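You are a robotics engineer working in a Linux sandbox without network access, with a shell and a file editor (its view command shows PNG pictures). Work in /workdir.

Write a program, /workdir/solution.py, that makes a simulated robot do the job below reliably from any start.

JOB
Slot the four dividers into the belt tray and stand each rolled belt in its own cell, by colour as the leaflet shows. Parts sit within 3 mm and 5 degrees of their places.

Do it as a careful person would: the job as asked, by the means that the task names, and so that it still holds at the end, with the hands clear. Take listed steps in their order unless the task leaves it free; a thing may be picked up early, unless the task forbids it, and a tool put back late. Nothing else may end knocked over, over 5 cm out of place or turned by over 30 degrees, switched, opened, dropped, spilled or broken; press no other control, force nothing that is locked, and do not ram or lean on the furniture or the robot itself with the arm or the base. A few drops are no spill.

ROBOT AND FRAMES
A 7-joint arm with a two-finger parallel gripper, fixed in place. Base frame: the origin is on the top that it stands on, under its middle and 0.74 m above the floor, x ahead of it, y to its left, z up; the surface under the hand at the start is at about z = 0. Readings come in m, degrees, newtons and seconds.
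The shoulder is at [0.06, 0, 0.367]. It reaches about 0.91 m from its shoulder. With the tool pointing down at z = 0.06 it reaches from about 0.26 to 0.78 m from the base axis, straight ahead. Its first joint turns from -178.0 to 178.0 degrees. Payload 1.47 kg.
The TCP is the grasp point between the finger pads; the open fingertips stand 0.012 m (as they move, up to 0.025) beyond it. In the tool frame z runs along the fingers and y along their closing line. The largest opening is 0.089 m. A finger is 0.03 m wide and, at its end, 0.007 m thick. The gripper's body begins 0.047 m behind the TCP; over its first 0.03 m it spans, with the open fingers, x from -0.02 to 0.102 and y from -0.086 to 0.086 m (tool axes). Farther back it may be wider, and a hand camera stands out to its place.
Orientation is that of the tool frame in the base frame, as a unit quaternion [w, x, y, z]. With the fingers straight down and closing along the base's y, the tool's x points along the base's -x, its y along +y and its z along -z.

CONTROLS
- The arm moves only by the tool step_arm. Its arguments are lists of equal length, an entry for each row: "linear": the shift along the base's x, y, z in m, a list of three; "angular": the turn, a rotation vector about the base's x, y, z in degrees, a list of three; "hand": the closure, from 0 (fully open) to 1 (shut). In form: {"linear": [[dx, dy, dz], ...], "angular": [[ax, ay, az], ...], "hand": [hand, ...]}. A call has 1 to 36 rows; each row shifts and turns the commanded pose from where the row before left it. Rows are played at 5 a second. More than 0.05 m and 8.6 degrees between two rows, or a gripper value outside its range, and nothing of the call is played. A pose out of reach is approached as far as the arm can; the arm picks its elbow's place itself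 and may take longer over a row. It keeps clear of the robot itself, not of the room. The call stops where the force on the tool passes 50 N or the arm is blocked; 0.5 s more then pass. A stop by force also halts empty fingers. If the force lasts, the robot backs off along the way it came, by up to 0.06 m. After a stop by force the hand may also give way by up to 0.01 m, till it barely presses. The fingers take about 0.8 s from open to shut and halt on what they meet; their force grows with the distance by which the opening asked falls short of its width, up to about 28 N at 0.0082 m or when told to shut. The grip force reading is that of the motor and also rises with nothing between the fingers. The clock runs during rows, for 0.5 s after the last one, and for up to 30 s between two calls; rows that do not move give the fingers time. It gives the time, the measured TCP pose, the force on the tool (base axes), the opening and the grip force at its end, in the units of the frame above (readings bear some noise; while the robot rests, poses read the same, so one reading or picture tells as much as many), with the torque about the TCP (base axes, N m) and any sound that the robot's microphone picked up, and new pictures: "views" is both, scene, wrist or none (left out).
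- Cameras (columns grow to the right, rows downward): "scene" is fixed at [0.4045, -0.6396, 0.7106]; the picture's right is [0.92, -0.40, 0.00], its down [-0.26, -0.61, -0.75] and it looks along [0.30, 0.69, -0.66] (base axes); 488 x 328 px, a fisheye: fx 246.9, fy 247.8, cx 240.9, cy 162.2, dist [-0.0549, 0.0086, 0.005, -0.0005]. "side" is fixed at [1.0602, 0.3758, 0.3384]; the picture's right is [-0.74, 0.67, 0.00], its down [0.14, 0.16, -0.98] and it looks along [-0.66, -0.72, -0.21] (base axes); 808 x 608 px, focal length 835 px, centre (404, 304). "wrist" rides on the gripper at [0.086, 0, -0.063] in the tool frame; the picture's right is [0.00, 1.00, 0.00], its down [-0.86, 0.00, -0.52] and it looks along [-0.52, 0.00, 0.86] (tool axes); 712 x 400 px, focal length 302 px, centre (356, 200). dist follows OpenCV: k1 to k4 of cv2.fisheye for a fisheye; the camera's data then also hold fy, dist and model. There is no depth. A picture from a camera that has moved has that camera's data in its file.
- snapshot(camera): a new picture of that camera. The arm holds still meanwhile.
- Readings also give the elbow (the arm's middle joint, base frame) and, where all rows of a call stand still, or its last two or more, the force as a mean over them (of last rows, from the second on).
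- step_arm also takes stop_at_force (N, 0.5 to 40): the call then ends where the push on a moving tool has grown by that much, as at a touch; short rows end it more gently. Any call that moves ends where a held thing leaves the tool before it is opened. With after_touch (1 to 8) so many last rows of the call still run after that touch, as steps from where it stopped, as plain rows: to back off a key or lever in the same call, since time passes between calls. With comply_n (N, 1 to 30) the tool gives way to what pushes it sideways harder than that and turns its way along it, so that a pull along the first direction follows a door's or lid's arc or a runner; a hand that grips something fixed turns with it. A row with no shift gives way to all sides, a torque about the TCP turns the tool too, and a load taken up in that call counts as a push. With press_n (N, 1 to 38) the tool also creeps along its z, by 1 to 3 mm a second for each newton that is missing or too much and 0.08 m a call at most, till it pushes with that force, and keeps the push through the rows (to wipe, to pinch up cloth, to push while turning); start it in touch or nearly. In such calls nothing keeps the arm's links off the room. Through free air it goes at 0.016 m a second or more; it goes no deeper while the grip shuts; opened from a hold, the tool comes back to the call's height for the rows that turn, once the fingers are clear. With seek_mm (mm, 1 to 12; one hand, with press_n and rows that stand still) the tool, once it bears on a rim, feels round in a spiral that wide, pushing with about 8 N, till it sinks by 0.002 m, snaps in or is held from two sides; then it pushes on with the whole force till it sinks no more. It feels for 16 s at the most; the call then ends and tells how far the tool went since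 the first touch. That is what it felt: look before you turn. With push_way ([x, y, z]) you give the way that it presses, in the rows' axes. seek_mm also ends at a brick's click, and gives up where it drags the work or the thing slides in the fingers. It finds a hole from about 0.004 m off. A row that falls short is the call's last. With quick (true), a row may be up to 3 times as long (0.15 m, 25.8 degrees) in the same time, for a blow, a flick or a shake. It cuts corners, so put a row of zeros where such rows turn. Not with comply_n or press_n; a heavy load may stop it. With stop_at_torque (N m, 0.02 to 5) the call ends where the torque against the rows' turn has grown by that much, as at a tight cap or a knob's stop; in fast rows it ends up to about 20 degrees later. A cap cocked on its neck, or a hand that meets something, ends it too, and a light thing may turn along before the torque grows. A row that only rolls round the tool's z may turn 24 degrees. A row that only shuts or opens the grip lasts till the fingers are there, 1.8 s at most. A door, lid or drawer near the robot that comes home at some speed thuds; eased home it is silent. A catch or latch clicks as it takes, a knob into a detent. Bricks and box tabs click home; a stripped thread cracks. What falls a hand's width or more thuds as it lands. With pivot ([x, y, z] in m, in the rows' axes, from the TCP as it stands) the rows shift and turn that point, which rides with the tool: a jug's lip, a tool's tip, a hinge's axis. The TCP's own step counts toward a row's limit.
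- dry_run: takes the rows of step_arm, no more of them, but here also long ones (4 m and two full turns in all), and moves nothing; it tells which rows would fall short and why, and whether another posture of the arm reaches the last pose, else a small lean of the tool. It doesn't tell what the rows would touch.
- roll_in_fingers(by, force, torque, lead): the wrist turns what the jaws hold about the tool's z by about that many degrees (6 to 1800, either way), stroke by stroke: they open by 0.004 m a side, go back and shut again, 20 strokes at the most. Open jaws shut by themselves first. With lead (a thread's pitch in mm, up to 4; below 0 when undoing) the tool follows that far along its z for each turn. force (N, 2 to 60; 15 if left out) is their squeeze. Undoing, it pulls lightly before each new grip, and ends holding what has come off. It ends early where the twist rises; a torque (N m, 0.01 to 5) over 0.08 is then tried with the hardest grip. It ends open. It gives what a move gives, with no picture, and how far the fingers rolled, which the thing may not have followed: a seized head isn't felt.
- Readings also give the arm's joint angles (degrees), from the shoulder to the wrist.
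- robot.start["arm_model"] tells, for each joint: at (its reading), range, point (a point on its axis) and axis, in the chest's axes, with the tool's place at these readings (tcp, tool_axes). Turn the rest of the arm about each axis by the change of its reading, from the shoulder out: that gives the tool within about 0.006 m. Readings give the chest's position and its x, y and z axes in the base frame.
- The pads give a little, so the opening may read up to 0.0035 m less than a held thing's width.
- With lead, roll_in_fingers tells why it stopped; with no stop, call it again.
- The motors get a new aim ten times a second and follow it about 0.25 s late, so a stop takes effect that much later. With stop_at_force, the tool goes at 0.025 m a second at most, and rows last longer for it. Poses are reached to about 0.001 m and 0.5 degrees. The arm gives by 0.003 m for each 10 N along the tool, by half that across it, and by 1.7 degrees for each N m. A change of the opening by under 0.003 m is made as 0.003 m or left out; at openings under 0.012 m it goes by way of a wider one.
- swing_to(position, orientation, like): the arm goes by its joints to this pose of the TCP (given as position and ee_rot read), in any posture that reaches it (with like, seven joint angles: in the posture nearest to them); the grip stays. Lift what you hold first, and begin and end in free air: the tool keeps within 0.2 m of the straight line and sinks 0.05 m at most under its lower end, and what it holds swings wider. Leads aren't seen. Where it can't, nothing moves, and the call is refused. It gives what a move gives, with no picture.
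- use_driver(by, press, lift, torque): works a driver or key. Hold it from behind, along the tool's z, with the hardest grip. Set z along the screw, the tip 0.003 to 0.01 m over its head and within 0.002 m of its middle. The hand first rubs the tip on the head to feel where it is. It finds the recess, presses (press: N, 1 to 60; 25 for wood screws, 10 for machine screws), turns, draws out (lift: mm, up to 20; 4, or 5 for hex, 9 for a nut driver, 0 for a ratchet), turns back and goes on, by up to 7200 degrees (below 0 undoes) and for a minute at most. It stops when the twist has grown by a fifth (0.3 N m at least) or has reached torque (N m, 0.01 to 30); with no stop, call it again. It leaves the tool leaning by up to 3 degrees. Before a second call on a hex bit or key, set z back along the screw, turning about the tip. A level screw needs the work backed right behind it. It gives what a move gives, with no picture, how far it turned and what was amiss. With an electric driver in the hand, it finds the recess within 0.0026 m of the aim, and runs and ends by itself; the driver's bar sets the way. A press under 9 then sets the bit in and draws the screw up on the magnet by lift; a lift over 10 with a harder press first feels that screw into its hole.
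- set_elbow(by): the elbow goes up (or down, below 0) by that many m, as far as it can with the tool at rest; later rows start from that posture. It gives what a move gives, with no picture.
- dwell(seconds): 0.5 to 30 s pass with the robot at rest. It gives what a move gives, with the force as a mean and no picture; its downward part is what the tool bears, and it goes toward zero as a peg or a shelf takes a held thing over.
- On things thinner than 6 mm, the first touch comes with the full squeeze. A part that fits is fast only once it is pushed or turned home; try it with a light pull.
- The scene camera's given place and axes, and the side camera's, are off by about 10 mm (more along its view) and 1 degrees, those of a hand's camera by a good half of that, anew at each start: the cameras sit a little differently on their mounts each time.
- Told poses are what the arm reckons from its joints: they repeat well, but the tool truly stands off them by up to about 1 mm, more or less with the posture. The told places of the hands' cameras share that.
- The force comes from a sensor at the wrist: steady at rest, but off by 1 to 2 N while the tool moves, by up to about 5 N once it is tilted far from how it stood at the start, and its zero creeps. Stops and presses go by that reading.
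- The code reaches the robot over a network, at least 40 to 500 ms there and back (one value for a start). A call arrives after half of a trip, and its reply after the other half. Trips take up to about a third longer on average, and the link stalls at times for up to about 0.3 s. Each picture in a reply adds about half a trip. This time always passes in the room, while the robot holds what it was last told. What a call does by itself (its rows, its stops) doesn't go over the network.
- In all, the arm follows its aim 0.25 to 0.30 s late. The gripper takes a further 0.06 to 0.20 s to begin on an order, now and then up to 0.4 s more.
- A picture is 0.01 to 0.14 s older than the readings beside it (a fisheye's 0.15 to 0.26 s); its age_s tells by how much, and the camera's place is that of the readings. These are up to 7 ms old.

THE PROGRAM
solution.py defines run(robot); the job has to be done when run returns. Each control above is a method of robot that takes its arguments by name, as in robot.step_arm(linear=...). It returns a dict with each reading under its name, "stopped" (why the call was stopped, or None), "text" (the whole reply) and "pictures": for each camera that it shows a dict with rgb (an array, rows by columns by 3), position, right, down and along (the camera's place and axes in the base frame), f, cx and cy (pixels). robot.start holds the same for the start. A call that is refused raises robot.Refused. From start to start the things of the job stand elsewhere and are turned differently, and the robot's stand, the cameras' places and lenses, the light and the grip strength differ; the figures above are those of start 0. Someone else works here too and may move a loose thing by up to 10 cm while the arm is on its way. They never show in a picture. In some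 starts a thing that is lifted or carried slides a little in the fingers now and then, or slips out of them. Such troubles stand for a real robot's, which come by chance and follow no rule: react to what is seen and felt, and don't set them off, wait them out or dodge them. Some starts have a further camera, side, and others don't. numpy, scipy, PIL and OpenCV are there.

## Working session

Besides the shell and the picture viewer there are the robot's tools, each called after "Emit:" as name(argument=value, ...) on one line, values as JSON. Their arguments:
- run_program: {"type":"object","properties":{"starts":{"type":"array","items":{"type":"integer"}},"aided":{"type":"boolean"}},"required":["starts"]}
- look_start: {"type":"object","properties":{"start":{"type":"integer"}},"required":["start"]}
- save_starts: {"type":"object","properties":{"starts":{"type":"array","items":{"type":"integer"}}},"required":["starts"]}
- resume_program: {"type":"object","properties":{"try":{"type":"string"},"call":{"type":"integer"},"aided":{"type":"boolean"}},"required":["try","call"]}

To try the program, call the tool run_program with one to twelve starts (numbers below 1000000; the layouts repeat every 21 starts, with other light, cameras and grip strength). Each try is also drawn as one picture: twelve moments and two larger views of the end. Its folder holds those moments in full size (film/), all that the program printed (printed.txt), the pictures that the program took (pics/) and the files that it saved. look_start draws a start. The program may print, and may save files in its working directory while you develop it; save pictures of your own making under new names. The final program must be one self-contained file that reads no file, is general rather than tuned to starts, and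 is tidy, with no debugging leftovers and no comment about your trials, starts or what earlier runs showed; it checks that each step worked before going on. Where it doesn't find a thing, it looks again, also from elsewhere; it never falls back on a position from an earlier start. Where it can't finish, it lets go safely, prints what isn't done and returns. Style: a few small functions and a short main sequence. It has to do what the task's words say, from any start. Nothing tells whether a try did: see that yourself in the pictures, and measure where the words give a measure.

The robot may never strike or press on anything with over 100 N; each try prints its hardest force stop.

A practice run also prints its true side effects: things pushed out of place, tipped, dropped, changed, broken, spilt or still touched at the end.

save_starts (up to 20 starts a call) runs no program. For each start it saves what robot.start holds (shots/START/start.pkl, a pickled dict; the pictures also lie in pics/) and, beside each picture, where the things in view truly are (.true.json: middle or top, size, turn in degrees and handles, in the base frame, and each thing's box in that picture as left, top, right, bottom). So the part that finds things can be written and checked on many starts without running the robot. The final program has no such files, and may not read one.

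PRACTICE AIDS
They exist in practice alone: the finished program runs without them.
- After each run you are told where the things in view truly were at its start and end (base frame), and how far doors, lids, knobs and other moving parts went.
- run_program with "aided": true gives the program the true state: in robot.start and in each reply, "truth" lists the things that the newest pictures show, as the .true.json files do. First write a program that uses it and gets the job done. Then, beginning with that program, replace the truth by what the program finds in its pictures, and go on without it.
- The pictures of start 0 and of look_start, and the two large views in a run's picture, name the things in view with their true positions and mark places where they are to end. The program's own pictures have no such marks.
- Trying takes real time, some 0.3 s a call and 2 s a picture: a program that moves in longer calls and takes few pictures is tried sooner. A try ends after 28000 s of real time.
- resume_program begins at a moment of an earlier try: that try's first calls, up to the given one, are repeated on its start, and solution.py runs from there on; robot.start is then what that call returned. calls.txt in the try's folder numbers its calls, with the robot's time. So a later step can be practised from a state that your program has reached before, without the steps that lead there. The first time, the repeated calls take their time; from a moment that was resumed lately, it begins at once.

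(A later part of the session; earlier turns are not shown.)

View /workdir/v/a.png

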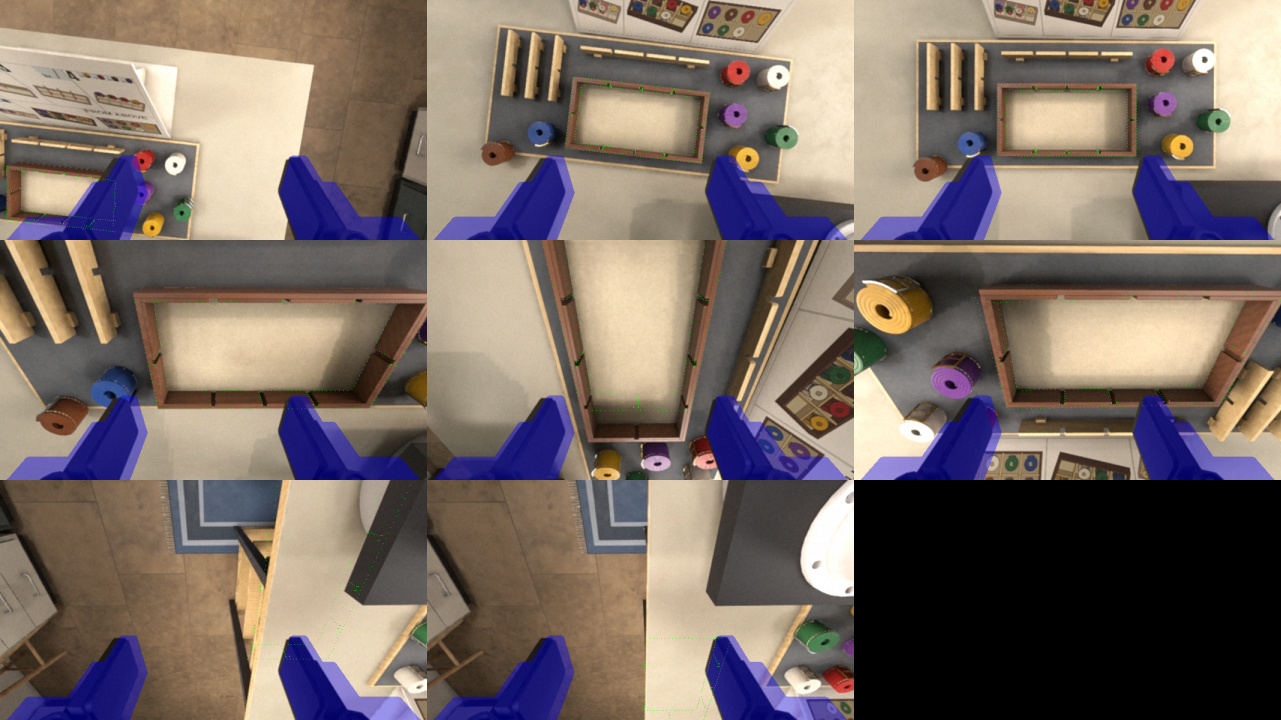

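```bash
cd /workdir && cat t44.py && cat t45.py && grep -n "def \|^class " core.py | head -150
```

```text
from off import *
import json
def pview(f,mount=frame()):
    j=json.load(open(f[:-4]+'.json')); j['rgb']=np.array(Image.open(f).convert('RGB'))
    R=np.column_stack([j[n] for n in ('right','down','along')]); cam=frame(j['position'],Rotation.from_matrix(R).as_rotvec(degrees=True))
    tool=cam@inv(CAMERA)
    return View(dict(pictures=dict(wrist=j),position=tool[:3,3],gripper_width=0.0887),mount)
def overview(run):
    fs=sorted(glob.glob(f'runs/{run}/pics/*_wrist.png'))[1:]
    for i,f in enumerate(fs):
        t=search_tray(pview(f))
        if t.quality>0.55: break
    vs=[pview(f) for f in fs[i+1:i+5]]
    tray=facing_like(on_table(t.pose),bearing(t.pose)-90)
    found=fit_mount(vs,tray); vs[0].remount(inv(vs[0].told)@vs[0].pose)
    return vs[0],found
if __name__=='__main__':
    v,found=overview('024_start520'); print(found.quality,found.pose[:3,3])
    bands=[(BOARD_HALF+0.02,TABLE),(BOARD_HALF-0.005,MAT),(BOARD_HALF-0.025,None)]
    items=[]
    for c in search(v,level_planes(v,BOARD_TOP,4),(0.6,0.6),0.005,bands,4):
        f=fit([v],board_edges,on_table(c.pose),(8,8,0,0,0,3),(10,6,3,2)); print(c.pose[:3,3]*1000,yaw_of(c.pose),c.quality,'->',f.pose[:3,3]*1000,yaw_of(f.pose),f.quality); items.append((board_edges,f.pose))
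    f=fit([v],board_edges,flat(.29,.42,0,-90),(8,8,0,0,0,3),(10,6,3,2)); print('from truth',f.pose[:3,3]*1000,yaw_of(f.pose),f.quality)
    sheet([draw(v,items[:1])],1)
from t44 import *
TRUE=[(420,-290,180),(290,370,-90),(502,92,-135),(290,420,-90),(290,320,-90)]
def new_board(view):
    bands = [(BOARD_HALF + 0.02, TABLE), (BOARD_HALF - 0.005, MAT), (BOARD_HALF - 0.025, None)]
    rough = search(view, level_planes(view, BOARD_TOP, 4), (0.6, 0.6), 0.005, bands, 2)
    return best_of(fit([view], board_edges, on_table(found.pose) @ flat(0, aside, 0, turn), (8, 8, 0, 0, 0, 3), (10, 6, 3, 2))
                   for found, aside, turn in product(rough, (0, -0.008, 0.008), (0, -2, 2)))
def e(f):
    if f.pose is None: return 'NONE'
    t=min(TRUE,key=lambda t:np.hypot(*(f.pose[:2,3]*1000-t[:2])))
    return 'q%.2f d%.1f a%.1f'%(f.quality,np.hypot(*(f.pose[:2,3]*1000-t[:2])),wrap(2*(yaw_of(f.pose)-t[2]))/2)
runs=sorted(os.path.basename(d) for d in glob.glob('runs/02[34]_start*'))[int(sys.argv[1])::2]
out={}
for run in runs:
    v,found=overview(run); out[run]=(v,found)
    bands = [(BOARD_HALF + 0.02, TABLE), (BOARD_HALF - 0.005, MAT), (BOARD_HALF - 0.025, None)]
    s=search(v, level_planes(v, BOARD_TOP, 4), (0.6, 0.6), 0.005, bands, 1)
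    print(run[-3:],'tray q%.2f'%found.quality,'search %.2f'%(s[0].quality if s else 0),'| old',e(search_board(v)),'| new',e(new_board(v)),flush=True)
pickle.dump(out,open(f'over{sys.argv[1]}.pkl','wb'))
41:def frame(shift=(0, 0, 0), turn=(0, 0, 0)):
48:def flat(x=0, y=0, z=0, yaw=0):
52:def inv(pose):
56:def apply(pose, points):
60:def turn_of(pose):
64:def yaw_of(pose):
68:def yaw_along(pose):
73:def tilt_of(pose):
77:def heading(yaw):
81:def unit(vector):
85:def wrap(angle):
89:def gap(a, b):
94:def close(a, b, within):
98:def raised(pose, by):
102:def on_table(pose):
106:def facing_like(pose, yaw):
111:def filled(low, high, step=np.inf):
123:def hand_pose(point, yaw, tilt=0):
128:def camera_on(point, yaw, distance, tilt=0):
133:def fingertip(width):
139:def finger_boxes(width):
149:def hand_points(width):
156:def distances(blocks, points):
158:    def to(block):
167:class View:
170:    def __init__(self, reply, mount):
179:    def remount(self, mount):
183:    def from_hand(self):
189:    def without(self, bodies):
200:    def pixels(self, points):
204:    def colours(self, pixels):
210:    def plan(self, plane, half, step):
217:def told_pose(reply):
231:def line(start, end, off, tint, step):
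238:def uprights(edges):
243:def joined(parts):
247:def rectangle_sides(half):
253:def board_edges(eye):
258:def tray_edges(eye):
278:def divider_edges(length):
282:    def edges(eye):
303:def divider_outline(length):
313:    def edges(eye):
324:def arc(angles, radii, z, outward, tint=ANY):
330:def spiral(angles):
335:def roll_flanks(eye):
348:def roll_top_edges(eye):
358:def roll_edges(eye):
362:def roll_outline(eye):
364:    def mirrored(edges):
374:def match_edges(view, shape, pose, reach):
397:def fit(views, shape, pose, spread, reaches, mount_spread=None):
406:    def moved(amounts):
414:    def misses(amounts):
436:def best_of(fits):
440:def fit_mount(views, tray):
444:    def poses(p):
447:    def misses(p):
469:def tones(rgb):
475:def peaks(score, least, count):
481:def search(view, planes, half, step, bands, count=1, least=0.3):
508:def level_planes(view, z, turn):
515:def search_tray(view):
523:def search_board(view):
531:def search_dividers(view, length, width, count):
538:def search_holes(view, plane, half):
551:def ring_colour(view, pose, radii=(0.011, 0.0145, 0.018)):
557:def hue_misfits(colours, white):
564:def coloured(rgb, colour, white):
570:def search_colour(view, colour, white):
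580:def fit_roll(view, hole, shape, stances, spread):
590:def leaflet_plane(board, back):
595:def search_panel(view, board):
604:def read_panel(view, panel):
616:class Trouble(Exception):
620:def bearing(pose):
624:def twist(hand):
629:def posture(hand):
645:def in_reach(hand, least_bend=-10):
651:def route(start, end, step=0.04):
662:class Arm:
665:    def __init__(self, robot):
669:    def note(self, reply, aim=None):
673:    def rows(self, poses):
682:    def can_follow(self, poses):
686:    def play(self, poses, **options):
697:    def move(self, goal, step=0.04, **options):
700:    def swing(self, goal):
709:    def rise_to(self, height, step=0.04):
713:    def unwind(self, way):
718:    def grip(self, width):
723:    def look(self):
728:    def raise_elbow(self):
734:    def settle(self, goal):
753:def pinch(offset, depth, yaw, tilt, width):
759:def leaning(angle, depth):
763:class Part:
770:    def body(self):
776:    def blocks(self):
781:    def middle(self, pose):
784:    def seat_like(self, pose, tray):
788:    def near(self, view, guess):
792:    def anyhow(self, views, middles, blocks, white):
797:        def plausible(found):
803:        def ranked(starts, reaches):
811:    def in_hand(self, views, grasp):
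823:class Divider(Part):
833:    def __init__(self, name, length, x, yaw):
844:    def sightings(self, view, white):
847:    def grips(self):
854:    def rescue_grips(self):
856:        def grip(cost, side, offset, yaw, depth, tilt, lean, pivot, width, opening):
872:class Roll(Part):
882:    def __init__(self, colour, cell):
886:    def sightings(self, view, white):
889:    def grips(self):
897:    def rescue_grips(self):
911:class Bench:
914:    def __init__(self, arm):
921:    def blocks(self, without=None):
932:    def known(self, without=None):
935:    def has_room(self, hands, points, room, without=None):
938:    def over_tray(self, pose):
941:    def check_grip(self):
948:    def way_to(self, goal):
961:    def travel(self, goals, beyond=None):
979:    def look_from(self, hands):
984:    def look_down_at(self, point, height, yaw=None):
989:    def look_round(self, point, far):
1000:    def find_tray(self):
1013:    def move_tray(self, pose):
1019:    def is_home(self, part, slack=1):
1023:    def track_tray(self, views):
1035:    def check_tray(self):
1039:    def calibrate(self):
1054:    def read_leaflet(self, overview):
1073:    def holes(self, view):
1080:    def bare(self, view, without=None):
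1086:    def note_rolls(self, view):
1094:    def note_dividers(self, view, length):
1110:    def floors(self, pose):
1117:    def measure_roll(self, view, hole):
1127:    def measure(self, part, view):
1137:    def stations(self, first=None):
1145:    def take_stock(self, overview):
1153:    def confirm(self, part):
1170:    def sight(self, part, view):
1175:        def likelihood(found):
1188:    def pin_down(self, part, views, middles):
1201:    def locate(self, part):
```

```bash
cd /workdir && cat p5_bench.py
```

```text
# ---------------------------------------------------------------- the bench

CRUISE = 0.18


class Bench:
    """What is known of the things on the table, and the hand's ways among them."""

    def __init__(self, arm):
        self.arm, self.tray, self.board, self.white = arm, None, None, None
        self.parts = [Divider("long divider", LONG, 0, 0)] + [
            Divider(f"{name} short divider", SHORT, x, 90)
            for name, x in (("left", -PITCH), ("middle", 0), ("right", PITCH))]
        self.held, self.grip, self.grasp, self.feet = None, None, None, []

    def blocks(self, without=None):
        blocks = ROBOT_STAND + self.feet + [Block(frame(), (9, 9), 0)]
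        if self.tray is not None:
            blocks += [Block(self.tray @ frame(n * (d - TRAY_WALL / 2) + Z * TRAY_TOP),
                             (abs(n) * TRAY_WALL / 2 + t * h)[:2], 0) for n, t, d, h in rectangle_sides(TRAY_HALF)]
            blocks += [Block(raised(self.tray, TRAY_FLOOR), TRAY_HALF, 0)]
        if self.board is not None:
            blocks += [Block(raised(self.board, BOARD_TOP), BOARD_HALF, 0),
                       Block(leaflet_plane(self.board, -0.006) @ flat(y=0.155), (0.28, 0.16), 0)]
        return blocks + [block for part in self.known(without) for block in part.blocks()]

    def known(self, without=None):
        return [part for part in self.parts if part.pose is not None and part not in (without, self.held)]

    def has_room(self, hands, points, room, without=None):
        return distances(self.blocks(without), np.vstack([apply(hand, points) for hand in hands])).min() > room

    def over_tray(self, pose):
        return (abs(apply(inv(self.tray), pose[:3, 3])[:2]) < TRAY_HALF).all()

    def check_grip(self):
        part = self.held
        if part and self.arm.width < self.grip.width - 0.004:
            self.held, part.astray = None, True
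            part.pose = raised(on_table(self.arm.tool @ inv(self.grasp)), TRAY_TOP)
            raise Trouble(f"the {part.name} slipped out")

    def way_to(self, goal):
        """Up, across and down to the goal, as low as is clear of everything and easy on the wrist."""
        points = hand_points(self.arm.width)
        if self.held:
            points = np.vstack([points, apply(inv(self.grasp), self.held.body())])
        for height in np.arange(CRUISE - 0.08 * bool(self.held), 0.36, 0.02):
            up, over = (raised(hand, max(0, height - hand[2, 3])) for hand in (self.arm.aim, goal))
            across = [up] + route(up, over)
            easy = height > CRUISE - MM or all(in_reach(hand, 10) for hand in across)
            if easy and self.has_room(across, points, 0.018):
                break
        return route(self.arm.aim, up) + across[1:] + route(over, goal)

    def travel(self, goals, beyond=None):
        """Go to the first goal that the arm can get to, and from which it could go on; gives its number."""
        arm = self.arm
        if not self.held:
            arm.rise_to(CRUISE)
            arm.raise_elbow()
        for fresh in (abs(arm.reply["joint angles"][4]) > 100, True) if goals else ():
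            if fresh:
                arm.unwind(bearing(goals[0] if self.tray is None else self.tray))
            for number, goal in enumerate(goals[:6]):
                way = self.way_to(goal)
                if arm.can_follow(way + ([beyond[number]] if beyond else [])):
                    if not arm.play(way):
                        self.check_grip()
                        raise Trouble("the hand was stopped on its way")
                    return number
        raise Trouble("the hand can't get there")

    def look_from(self, hands):
        points = hand_points(self.arm.width)
        self.travel([hand for hand in hands if in_reach(hand, 25) and self.has_room([hand], points, 0.02)])
        return self.arm.look()

    def look_down_at(self, point, height, yaw=None):
        yaw = yaw_of(self.arm.aim @ FLIP) if yaw is None else yaw
        return self.look_from(camera_on(point, yaw + turn, height + more, tilt) for more in (0, 0.05)
                              for tilt in (31, 15, 45, 0, -15) for turn in (0, -45, 45, -90, 90, -135, 135, 180))

    def look_round(self, point, far):
        """Slanting views of the point from up to three sides."""
        views = []
        for side in bearing(frame(point)) + np.array([-110, 0, 110]):
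            with suppress(Trouble):
                views.append(self.look_from(camera_on(point, side + turn, far + more, tilt) for more in (0, 0.05)
                                            for tilt in (0, 12, 55, -15) for turn in (0, -25, 25)))
        return views

    # ---- the tray, the board and the leaflet

    def find_tray(self):
        """Look round until some of the tray is in view, then make sure of it from straight above."""
        first = bearing(self.arm.aim if self.tray is None else self.tray)
        for way in wrap(first + np.array([0, 45, -45, 90, -90, 135, -135])).clip(-140, 140):
            self.arm.unwind(way)
            glimpse = search_tray(self.arm.look())
            with suppress(Trouble):
                found = search_tray(self.look_down_at(glimpse.pose[:3, 3], 0.42)) if glimpse.quality > 0.55 else glimpse
                if found.quality > 0.55:
                    facing = bearing(found.pose) - 90 if self.tray is None else yaw_of(self.tray)
                    return self.move_tray(facing_like(on_table(found.pose), facing))
        raise Trouble("the tray isn't to be seen")

    def move_tray(self, pose):
        for part in self.known():
            if self.over_tray(part.pose):
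                part.pose = pose @ inv(self.tray) @ part.pose
        self.tray = pose

    def is_home(self, part, slack=1):
        return (part in self.known() and not part.astray
                and close(part.pose, part.seat_like(part.pose, self.tray), slack * np.array(part.tolerance)))

    def track_tray(self, views):
        """Follow a small shift of the tray; a dim view will do to confirm that it stands where it stood."""
        views = [view.without(apply(part.pose, part.body()) for part in self.known() if isinstance(part, Roll))
                 for view in views]
        grid = [edges for part in self.parts[:4] if self.is_home(part) for edges in part.seated_edges]
        fits = [fit(views, lambda eye: joined([tray_edges(eye)] + grid), on_table(self.tray) @ flat(*shift),
                    (3, 3, 1, 0, 0, 1), (10, 6, 4, 3, 2)) for shift in product((0, -0.005, 0.005), repeat=2)]
        found = best_of(fits) if best_of(fits).quality > fits[0].quality + 0.03 else fits[0]
        if found.quality > 0.55:
            self.move_tray(found.pose)
        return found.quality > (0.3 if gap(found.pose, self.tray)[0] < 0.002 else 0.55)

    def check_tray(self):
        if not self.track_tray([self.look_down_at(self.tray[:3, 3], 0.3)]):
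            self.find_tray()

    def calibrate(self):
        """Find how the camera sits on the hand from views all round the tray; gives the view of the whole board."""
        middle, facing = apply(self.tray, 0.04 * Z), yaw_of(self.tray) + 90
        views = [self.look_down_at(middle, 0.38, facing)]
        nearest = facing + 90 * round(wrap(bearing(self.tray) - facing) / 90)
        for turn, x in ((-90, -0.07), (0, 0), (90, 0.07)):
            spot = apply(self.tray, (x, 0, 0.04))
            views.append(self.look_from(camera_on(spot, nearest + turn, far) for far in (0.21, 0.3)))
        found = fit_mount(views, self.tray)
        if found.quality < 0.75:
            raise Trouble("the views of the tray don't agree")
        self.tray, self.arm.mount = found.pose, inv(views[0].told) @ views[0].pose
        views[0].remount(self.arm.mount)
        return views[0]

    def read_leaflet(self, overview):
        """Find the board and its leaflet, and learn from this which belt goes where."""
        found = search_board(overview)
        if found.quality < 0.3:
            raise Trouble("the board isn't to be seen")
        for turn, x in product((0, 180), (0.135, 0.05, 0.2)):
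            self.board = facing_like(found.pose, yaw_of(self.tray) + turn)
            spot, facing = apply(self.board, (x, 0.177, 0.055)), yaw_of(self.board) - 90
            view = self.look_from(camera_on(spot, facing + way, 0.25) for way in (0, -20, 20, -40, 40, -70, 70))
            panel = search_panel(view, self.board)
            self.white, colours = read_panel(view, panel.pose) if panel.quality > 0.6 else (None, None)
            if colours:
                self.tray = facing_like(self.tray, yaw_of(self.board))
                self.parts[4:] = [Roll(colour, cell) for colour, cell in zip(colours, CELLS) if colour != "buff"]
                return
        raise Trouble("the leaflet isn't to be read")

    # ---- the parts

    def holes(self, view):
        """The hole of each colour's roll in the view."""
        plane = level_planes(view, BOARD_TOP + ROLL_TALL, 180)[0]
        return {list(HUES)[hue_misfits(ring_colour(view, hole.pose), self.white)[:-1].argmin()]: hole.pose
                for hole in search_holes(view, plane, min(0.55, 2 * view.pose[2, 3]))[::-1]
                if apply(inv(self.board), hole.pose[:3, 3])[1] < BOARD_HALF[1]}

    def bare(self, view, without=None):
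        """The view without the board's light trim and the known parts."""
        trim = [apply(self.board, filled(n * (d - 0.005) - t * h + Z * BOARD_TOP, n * d + t * h))
                for n, t, d, h in rectangle_sides(BOARD_HALF)]
        return view.without(trim + [apply(part.pose, part.body()) for part in self.known(without)])

    def note_rolls(self, view):
        """Keep up with where the rolls outside the tray stand."""
        holes = {colour: hole for colour, hole in self.holes(view).items() if not self.over_tray(hole)}
        for roll in self.parts[4:]:
            if roll.colour in holes and not roll.astray and not self.is_home(roll):
                if roll.pose is None or gap(roll.pose, holes[roll.colour])[0] > 0.015:
                    roll.pose = holes[roll.colour]

    def note_dividers(self, view, length):
        """Find the dividers of this length in their feet on the board; those nearest to the tray come first."""
        parts = [part for part in self.parts[:4] if part.length == length]
        missing, view = [part for part in parts if part.pose is None], self.bare(view)
        guesses = search_dividers(view, length, THICK, 20) if missing else []
        top_edge = parts[0].body() * (1, 0, 0)
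        for found in sorted((parts[0].near(view, guess.pose) for guess in guesses), key=lambda found: -found.quality):
            on_board = (abs(apply(inv(self.board), found.pose[:3, 3])[:2]) < BOARD_HALF).all()
            if missing and on_board and found.quality > 0.62 and self.has_room([found.pose], top_edge, MM):
                missing.pop(0).pose = found.pose
                self.feet += [Block(on_table(found.pose) @ flat(side * 0.368 * length, 0, FOOT_TOP), (0.01, 0.011), 0)
                              for side in (-1, 1)]
        poses = [part.pose for part in parts if part.pose is not None]
        for part, pose in zip(parts, sorted(poses, key=lambda pose: gap(pose, self.tray)[0])):
            part.pose = pose

    def floors(self, pose):
        """The heights of what a part at about this place may stand on."""
        if self.over_tray(pose):
            return [TRAY_FLOOR]
        beyond = (abs(apply(inv(self.board), pose[:3, 3])[:2]) - BOARD_HALF).max()
        return [BOARD_TOP] * int(beyond < 0.02) + [0] * int(beyond > -0.02)

    def measure_roll(self, view, hole):
        """A roll stands upright, or leans off the board's edge."""
        shape = roll_top_edges if self.over_tray(hole) else roll_edges
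        found = fit_roll(view, hole, shape, [(floor + ROLL_TALL, 0 * Z) for floor in self.floors(hole)], STANDING)
        local = apply(inv(self.board), hole[:3, 3])
        leans = [(0.041, 21 * self.board[:3, :3] @ np.cross(Z, n)) for n, _, d, _ in rectangle_sides(BOARD_HALF)
                 if -0.02 < local @ n - d < 0.045]
        leaning = fit_roll(view, hole, shape, leans, LEANING)
        return leaning if leaning.quality > found.quality and tilt_of(leaning.pose) > 12 else found

    def measure(self, part, view):
        """The pose of a part that stands about where it was, or None."""
        if isinstance(part, Divider):
            found = best_of(part.near(view, raised(on_table(part.pose), floor + TALL))
                            for floor in self.floors(part.pose))
        else:
            hole = self.holes(view).get(part.colour)
            found = best_of([] if hole is None else [self.measure_roll(view, hole)])
        return found.pose if found.quality > 0.55 else None

    def stations(self, first=None):
        """Views from above: of the first pose from two sides, then over the board and the table round it."""
        spots = [] if first is None else [(*apply(inv(self.board), first[:3, 3])[:2], turn) for turn in (0, 120)]
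        for x, y, turn in spots + [(-0.22, -0.08, 0), (0.22, -0.08, 0), (0, 0, 0), (-0.3, -0.05, 90), (0.25, -0.05, 90),
                                   (0, -0.25, 0), (-0.3, -0.25, 90), (0.3, -0.25, -90), (-0.45, 0, -90), (0.45, 0, 90)]:
            with suppress(Trouble):
                yield self.look_down_at(apply(self.board, (x, y, 0.04)), 0.3, yaw_of(self.board) + 90 + turn)

    def take_stock(self, overview):
        for view in chain([overview], islice(self.stations(), 3)):
            self.note_rolls(view)
            self.note_dividers(view, LONG)
            self.note_dividers(view, SHORT)
            if len(self.known()) == len(self.parts):
                return

    def confirm(self, part):
        """Look closely at where the part was last seen; True if it stands there or thereabouts."""
        for _ in range(3):
            last = part.pose
            if last is None or part.astray:
                break
            with suppress(Trouble):
                view = self.look_down_at(last[:3, 3], 0.19)
                self.note_rolls(view)
                found = self.measure(part, view)
                part.pose = part.pose if found is None else found
                if found is not None and gap(last, found)[0] < 0.03:
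                    return True
            if part.pose is last:
                break
        return False

    def sight(self, part, view):
        """Level frames on the sight line to what, in this view, is most likely the part."""
        eye, blocks = view.pose[:3, 3], self.blocks(part)
        view = self.bare(view, part)

        def likelihood(found):
            return found.quality - (0 if part.pose is None else gap(found.pose, part.pose)[0])

        seen = [found for found in part.sightings(view, self.white)
                if apply(inv(self.board), found.pose[:3, 3])[1] < BOARD_HALF[1] + 0.02]
        fits = [part.anyhow([view], [found.pose], blocks, self.white) for found in sorted(seen, key=likelihood)[-3:]]
        fits = [found for found in fits if found.quality > 0.45]
        if not fits:
            return []
        middle = part.middle(max(fits, key=likelihood).pose)
        sight = middle[:3, 3] - eye
        return [flat(*eye + sight * (z - eye[2]) / sight[2], yaw_along(middle)) for z in (0.015, 0.03, 0.045, 0.06)]

    def pin_down(self, part, views, middles):
        """Take the part's pose from views from all round, whichever way it stands or lies; False if it isn't there."""
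        views, blocks = [self.bare(view, part) for view in views], self.blocks(part)
        found = part.anyhow(views, middles, blocks, self.white)
        if found.quality > 0.3:
            middle = part.middle(found.pose)
            lower = [flat(*middle[:3, 3] - depth * Z, yaw_along(middle)) for depth in (0, 0.012, 0.024)]
            found = best_of([found, part.anyhow(views, lower, blocks, self.white)])
        if found.quality < 0.5:
            return False
        self.note(part, found.pose)
        return True

    def locate(self, part):
        """Find the part where it stood, else wherever it has been put or has fallen."""
        if self.confirm(part):
            return
        for view in self.stations(part.pose):
            last = part.pose
            self.note_rolls(view)
            if part.pose is not last and self.confirm(part):
                return
            middles = self.sight(part, view)
            views = self.look_round(middles[1][:3, 3], 0.2 + part.half[0] / 3) if middles else []
            if views and self.pin_down(part, [view] + views, middles):
                return
        part.astray = True
        raise Trouble(f"the {part.name} isn't to be seen")

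    def verify(self, part, pose):
        """Take this measured pose for the part's; if there is none or it isn't right, look again more closely."""
        if pose is not None:
            self.note(part, pose)
        if pose is None or not self.is_home(part):
            self.locate(part)

    def note(self, part, pose, within=(0.003, 3)):
        """Take this pose for the part's; it is astray unless it stands upright on what lies there."""
        upright = [raised(on_table(pose), floor + part.tall) for floor in self.floors(pose)]
        part.pose, part.astray = pose, not any(close(pose, other, within) for other in upright)
```

```bash
cd /workdir && sed -n 360,612p core.py
```

```text
def roll_outline(eye):
    """A roll seen from any side; its bottom is the mirror image of its top."""
    def mirrored(edges):
        return Edges(edges.at * mirror - ROLL_TALL * Z, edges.along * mirror, edges.off * mirror, edges.tint)

    mirror = (1, 1, -1)
    mirrored_eye = eye * mirror - ROLL_TALL * Z
    if max(eye[2], mirrored_eye[2]) < 0.04:
        return joined(roll_flanks(eye) + [mirrored(roll_flanks(mirrored_eye)[0])])
    return roll_edges(eye) if eye[2] > 0 else mirrored(roll_edges(mirrored_eye))


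def match_edges(view, shape, pose, reach):
    """For the shape's points in view: the points, the picture's edges near them, their normals and strengths."""
    edges = shape(apply(inv(pose), view.pose[:3, 3]))
    at = view.pixels(apply(pose, edges.at))
    along, off = (view.pixels(apply(pose, edges.at + 1e-4 * way)) - at for way in (edges.along, edges.off))
    along /= np.linalg.norm(along, axis=1, keepdims=True) + 1e-12
    normal = along[:, ::-1] * (1, -1)
    normal *= np.sign((normal * off).sum(1, keepdims=True))
    steps = np.arange(-reach - 1.5, reach + 1.6, 0.5)
    strips = [view.colours(at[:, None] + steps[:, None] * normal[:, None] + k * along[:, None]) for k in (-1, 0, 1)]
    profile, shown = np.mean([colours for colours, _ in strips], 0), strips[1][1].all(1)
    drop = profile[:, :-4] + profile[:, 1:-3] - profile[:, 3:-1] - profile[:, 4:]
    strength = np.linalg.norm(drop, axis=2) / (profile.mean((1, 2))[:, None] + 40)
    strength *= np.where((drop * edges.tint[:, None]).sum(2) < 0, 0.15, 1)
    before, peak, after = strength[:, :-2], strength[:, 1:-1], strength[:, 2:]
    steps = steps[3:-3]
    merit = np.sqrt(peak) * (peak >= before) * (peak >= after) * np.exp(-0.7 * (steps / reach) ** 2)
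    best = np.arange(len(at)), merit.argmax(1)
    shift = steps[best[1]] + 0.25 * np.clip((after - before)[best] / ((2 * peak - before - after)[best] + 1e-9), -1, 1)
    weight = (merit[best] > 0) * np.minimum(peak[best] / 0.3, 1)
    return edges.at[shown], (at + shift[:, None] * normal)[shown], normal[shown], weight[shown]


def fit(views, shape, pose, spread, reaches, mount_spread=None):
    """Move the shape onto the edges seen in the views.

    spread is how far the pose may be off along (mm) and about (degrees) its own axes, and reaches are the
    search widths in pixels. With mount_spread the views' common camera mount is fitted, too.
    """
    scale = np.concatenate([spread, mount_spread or [0] * 6]) * np.tile([MM] * 3 + [1] * 3, 2)
    mount, free = inv(views[0].told) @ views[0].pose, np.flatnonzero(scale)

    def moved(amounts):
        change = np.zeros(12)
        change[free] = amounts * scale[free]
        if mount_spread:
            for view in views:
                view.pose = view.told @ mount @ frame(change[6:9], change[9:])
        return pose @ frame(change[:3], change[3:6])

    def misses(amounts):
        placed = moved(amounts)
        return np.concatenate([((view.pixels(apply(placed, at)) - found) * normal).sum(1)
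                               for view, (at, found, normal, _) in zip(views, matches)])

    amounts, prior = np.zeros(len(free)), np.eye(len(free))
    for reach in reaches:
        matches = [match_edges(view, shape, moved(amounts), reach) for view in views]
        strength = np.concatenate([match[3] for match in matches])
        if len(strength) < 20:
            return Fit(pose, 0.0)
        miss = misses(amounts)
        slopes = np.column_stack([(misses(amounts + 0.01 * way) - miss) / 0.01 for way in prior])
        step = np.zeros(len(free))
        for softness in (0.6, 0.4, 0.3, 0.25):
            weight = 0.5 * strength / (1 + ((miss + slopes @ step) / (softness * reach)) ** 2) ** 2
            step = -np.linalg.solve(slopes.T * weight @ slopes + prior, slopes.T * weight @ miss + amounts)
        amounts += step
    agreement = np.exp(-(misses(amounts) / (0.5 * reaches[-1])) ** 2)
    return Fit(moved(amounts), float(np.mean(strength * agreement)))


def best_of(fits):
    return max(fits, key=lambda found: found.quality, default=Fit(None, 0.0))


def fit_mount(views, tray):
    """Fit the tray in each view alone, then the camera's mount on which all views agree; gives the tray."""
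    corners = filled((*-TRAY_HALF, TRAY_FLOOR), (*TRAY_HALF, TRAY_TOP))

    def poses(p):
        return frame(p[:3] * (0.004, 0.004, 0.008), p[3:6] * 0.5), tray @ flat(p[6] * 0.02, p[7] * 0.02, 0, p[8])

    def misses(p):
        mount, placed = poses(p)
        return np.r_[p, np.ravel([apply(view.told @ mount @ pose, corners) - apply(placed, corners)
                                  for view, pose in zip(views, seen)]) / 0.002]

    placed = tray
    for span, step in (((0.024, 0.024, 0.018), 0.0121), ((0.007, 0.007, 0.007), 0.0071)):
        starts = [placed @ frame(shift) for shift in filled(np.negative(span), span, step)]
        seen = [inv(view.pose) @ best_of(fit([view], tray_edges, start, (8, 8, 8, 1, 1, 2), (12, 8, 5, 3, 2))
                                         for start in starts).pose for view in views]
        mount, placed = poses(least_squares(misses, np.zeros(9), loss="soft_l1").x)
        for view in views:
            view.remount(mount)
    return fit(views, tray_edges, placed, (3, 3, 0, 0, 0, 1), (9, 5, 3, 2, 2), (3, 3, 3, 0.6, 0.6, 0.6))


# ---------------------------------------------------------------- searching pictures

MAT, TABLE, PAPER = (70, 73, 76), (175, 168, 145), (200, 200, 195)
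WALNUT, FELT, BEECH = (105, 68, 52), (180, 168, 135), (215, 185, 135)


def tones(rgb):
    """Lightness, redness and yellowness, on which exposure and colour cast act as mere offsets."""
    mix = np.array([(0.3, 0.4, 0.3), (2.5, -2.5, 0), (0, 1.5, -1.5)], np.float32)
    return np.log(np.asarray(rgb, np.float32) + 12) @ mix.T


def peaks(score, least, count):
    rows, columns = np.nonzero((score >= cv2.dilate(score, np.ones((9, 9)))) & (score > least))
    order = np.argsort(-score[rows, columns])[:count]
    return list(zip(rows[order], columns[order]))


def search(view, planes, half, step, bands, count=1, least=0.3):
    """The best places, on any of the planes, for nested rectangles given as (half size, colour or None)."""
    size = np.round(np.array(bands[0][0]) / step).astype(int)
    xs, ys = np.meshgrid(*(abs(np.arange(-n, n + 1)) * step for n in size))
    pattern, used = np.zeros(xs.shape + (3,), np.float32), np.zeros(xs.shape, np.float32)
    for (half_x, half_y), colour in bands:
        inside = (xs <= half_x + step / 4) & (ys <= half_y + step / 4)
        pattern[inside], used[inside] = tones(colour or MAT), colour is not None
    pattern = (pattern - pattern[used > 0].mean(0)) * used[..., None]
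    pattern /= np.sqrt((pattern ** 2).sum() * used.sum())
    found = []
    for plane in planes:
        rgb, shown, places = view.plan(plane, half, step)
        if shown.any():
            image = tones(rgb)
            image = (image - np.float32(cv2.mean(image, shown.view(np.uint8))[:3])) * shown[..., None]
            match = sum(cv2.filter2D(image[..., i], -1, pattern[..., i]) for i in range(3))
            mean, square = (cv2.filter2D(v, -1, used / used.sum()) for v in (image, (image ** 2).sum(2)))
            score = match / np.sqrt(np.maximum(square - (mean ** 2).sum(2), 0) + 0.02)
            found += [Fit(plane @ frame(places[at]), score[at]) for at in peaks(score, least, count)]
    distinct = []
    for candidate in sorted(found, key=lambda f: -f.quality):
        if all(gap(candidate.pose, other.pose)[0] > 0.015 for other in distinct):
            distinct.append(candidate)
    return distinct[:count]


def level_planes(view, z, turn):
    """Level planes, turned in steps through half a turn, about the spot that the camera looks at."""
    eye, axis = view.pose[:3, 3], view.pose[:3, 2]
    spot = eye + axis * (z - eye[2]) / axis[2]
    return [flat(*spot, yaw) for yaw in np.arange(0, 180, turn)]


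def search_tray(view):
    bands = [(TRAY_HALF + 0.024, MAT), (TRAY_HALF + 0.006, None), (TRAY_HALF, WALNUT),
             (TRAY_HALF - 0.011, None), (TRAY_HALF - 0.022, FELT)]
    rough = search(view, level_planes(view, TRAY_TOP, 5), (0.6, 0.6), 0.005, bands, 3)
    starts = [on_table(found.pose) @ flat(x, y) for found in rough for x, y in product((0, -0.008, 0.008), repeat=2)]
    return best_of(fit([view], tray_edges, start, (8, 8, 6, 0, 0, 3), (8, 5, 3, 2)) for start in starts)


def search_board(view):
    bands = [(BOARD_HALF + 0.02, TABLE), (BOARD_HALF - 0.005, MAT), (BOARD_HALF - 0.025, None)]
    rough = search(view, level_planes(view, BOARD_TOP, 4), (0.6, 0.6), 0.005, bands, 2, least=0.2)
    starts = [on_table(found.pose) @ flat(y=aside, yaw=turn)
              for found, aside, turn in product(rough, (0, -0.008, 0.008), (0, -2, 2))]
    return best_of(fit([view], board_edges, start, (8, 8, 0, 0, 0, 3), (10, 6, 3, 2)) for start in starts)


def search_dividers(view, length, width, count):
    half = np.array([length, width]) / 2
    bands = [(half + (0.010, 0.006), (90, 80, 65)), (half, BEECH)]
    planes = level_planes(view, BOARD_TOP + TALL, 0.4 / length)
    return search(view, planes, [min(0.44, 1.4 * view.pose[2, 3])] * 2, max(0.002, width / 3), bands, count)


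def search_holes(view, plane, half):
    """Everything on the plane that looks like a dark hole in an even ring of a roll's size."""
    step = 0.00125
    rgb, shown, places = view.plan(plane, (half, half), step)
    image = np.log(rgb + 25)
    radii = np.hypot(*np.meshgrid(*[np.arange(-16, 17, dtype=np.float32) * step] * 2))
    hole, ring = (inside / inside.sum() for inside in (radii < 0.0065, abs(radii - 0.014) < 0.0035))
    around = cv2.filter2D(image, -1, ring)
    unevenness = (cv2.filter2D(image ** 2, -1, ring) - around ** 2).mean(2)
    score = shown * (around - cv2.filter2D(image, -1, hole)).mean(2) / np.sqrt(unevenness + 0.1 ** 2)
    return [Fit(plane @ frame(places[at]), score[at]) for at in peaks(score, 3.2, 12)]


def ring_colour(view, pose, radii=(0.011, 0.0145, 0.018)):
    angles = np.arange(0, 360, 12.0)
    colours, shown = view.colours(view.pixels(apply(pose, [arc(angles, r, 0, 1).at for r in radii])))
    return np.median(colours[shown] if shown.any() else colours.reshape(-1, 3), 0)


def hue_misfits(colours, white):
    """How unlike each of the HUES these colours are."""
    shares = colours / white
    hues = -np.diff(shares) / (shares.max(-1, keepdims=True) + 1e-6)
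    return np.linalg.norm(hues[..., None, :] - list(HUES.values()), axis=-1)


def coloured(rgb, colour, white):
    """Which of these pixels are most like that one of the HUES, and light enough to tell."""
    alike = hue_misfits(rgb, white).argmin(-1) == list(HUES).index(colour)
    return alike & ((rgb / white).max(-1) > (0.7 if colour == "white" else 0.12))


def search_colour(view, colour, white):
    """Patches of this colour that are about as large as a roll."""
    plane = level_planes(view, BOARD_TOP + ROLL_TALL, 180)[0]
    rgb, shown, places = view.plan(plane, (0.4, 0.4), 0.003)
    layers = np.float32(np.dstack([(shown & coloured(rgb, colour, white)) * rgb.max(-1) ** 2, shown])) + 1e-3
    small, large = (cv2.GaussianBlur(layers, (0, 0), sigma) for sigma in (4, 12))
    score = (small[..., 0] - small[..., 1] * large[..., 0] / large[..., 1]) / max(small[..., 0].max(), 30 ** 2)
    return [Fit(plane @ frame(places[at]), score[at]) for at in peaks(score, 0.12, 12)]


def fit_roll(view, hole, shape, stances, spread):
    """The roll whose hole lies on the sight line to that pose; stances are heights of its top with leans."""
    eye, sight = view.pose[:3, 3], hole[:3, 3] - view.pose[:3, 3]
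    reaches = np.array([4, 3, 2, 2]) * max(1, 0.19 / np.linalg.norm(sight))
    rough = [fit([view], shape, frame(eye + sight * (top - eye[2]) / sight[2], lean) @ flat(yaw=yaw) @ frame(-HOLE_AT),
                 spread, reaches[:2]) for top, lean in stances for yaw in range(0, 360, 10)]
    rough.sort(key=lambda found: -found.quality)
    return best_of(fit([view], shape, found.pose, spread, reaches) for found in rough[:8])


def leaflet_plane(board, back):
    """The leaflet's face, with its foot so far behind the board."""
    return board @ frame((0, BOARD_HALF[1] + back, 0), (90 - LEAFLET_LEAN) * X)


def search_panel(view, board):
    """The leaflet's picture of the finished tray from above."""
    half = TRAY_HALF * PRINT_SCALE
    bands = [(half + 0.005, PAPER), (half + MM, None), (half, WALNUT), (half - 0.0035, None)]
    planes = [leaflet_plane(board, back) @ flat(y=0.1, yaw=yaw)
              for back in (-0.004, 0.004, 0.012) for yaw in range(-4, 5)]
    return best_of(search(view, planes, (0.32, 0.14), MM, bands))


def read_panel(view, panel):
    """The paper's white, and the colour in each cell (buff in the empty one)."""
    rgb, shown, _ = view.plan(panel @ flat(y=-0.042), (0.06, 0.003), MM)
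    white = np.median(rgb[shown], 0)
    printed = panel @ np.diag([PRINT_SCALE] * 3 + [1])
    misfits = np.array([hue_misfits(ring_colour(view, printed @ flat(*cell)), white) for cell in CELLS])
    cells, colours = linear_sum_assignment(misfits)
    return white, [list(HUES)[i] for i in colours] if misfits[cells, colours].max() < 0.2 else None
```

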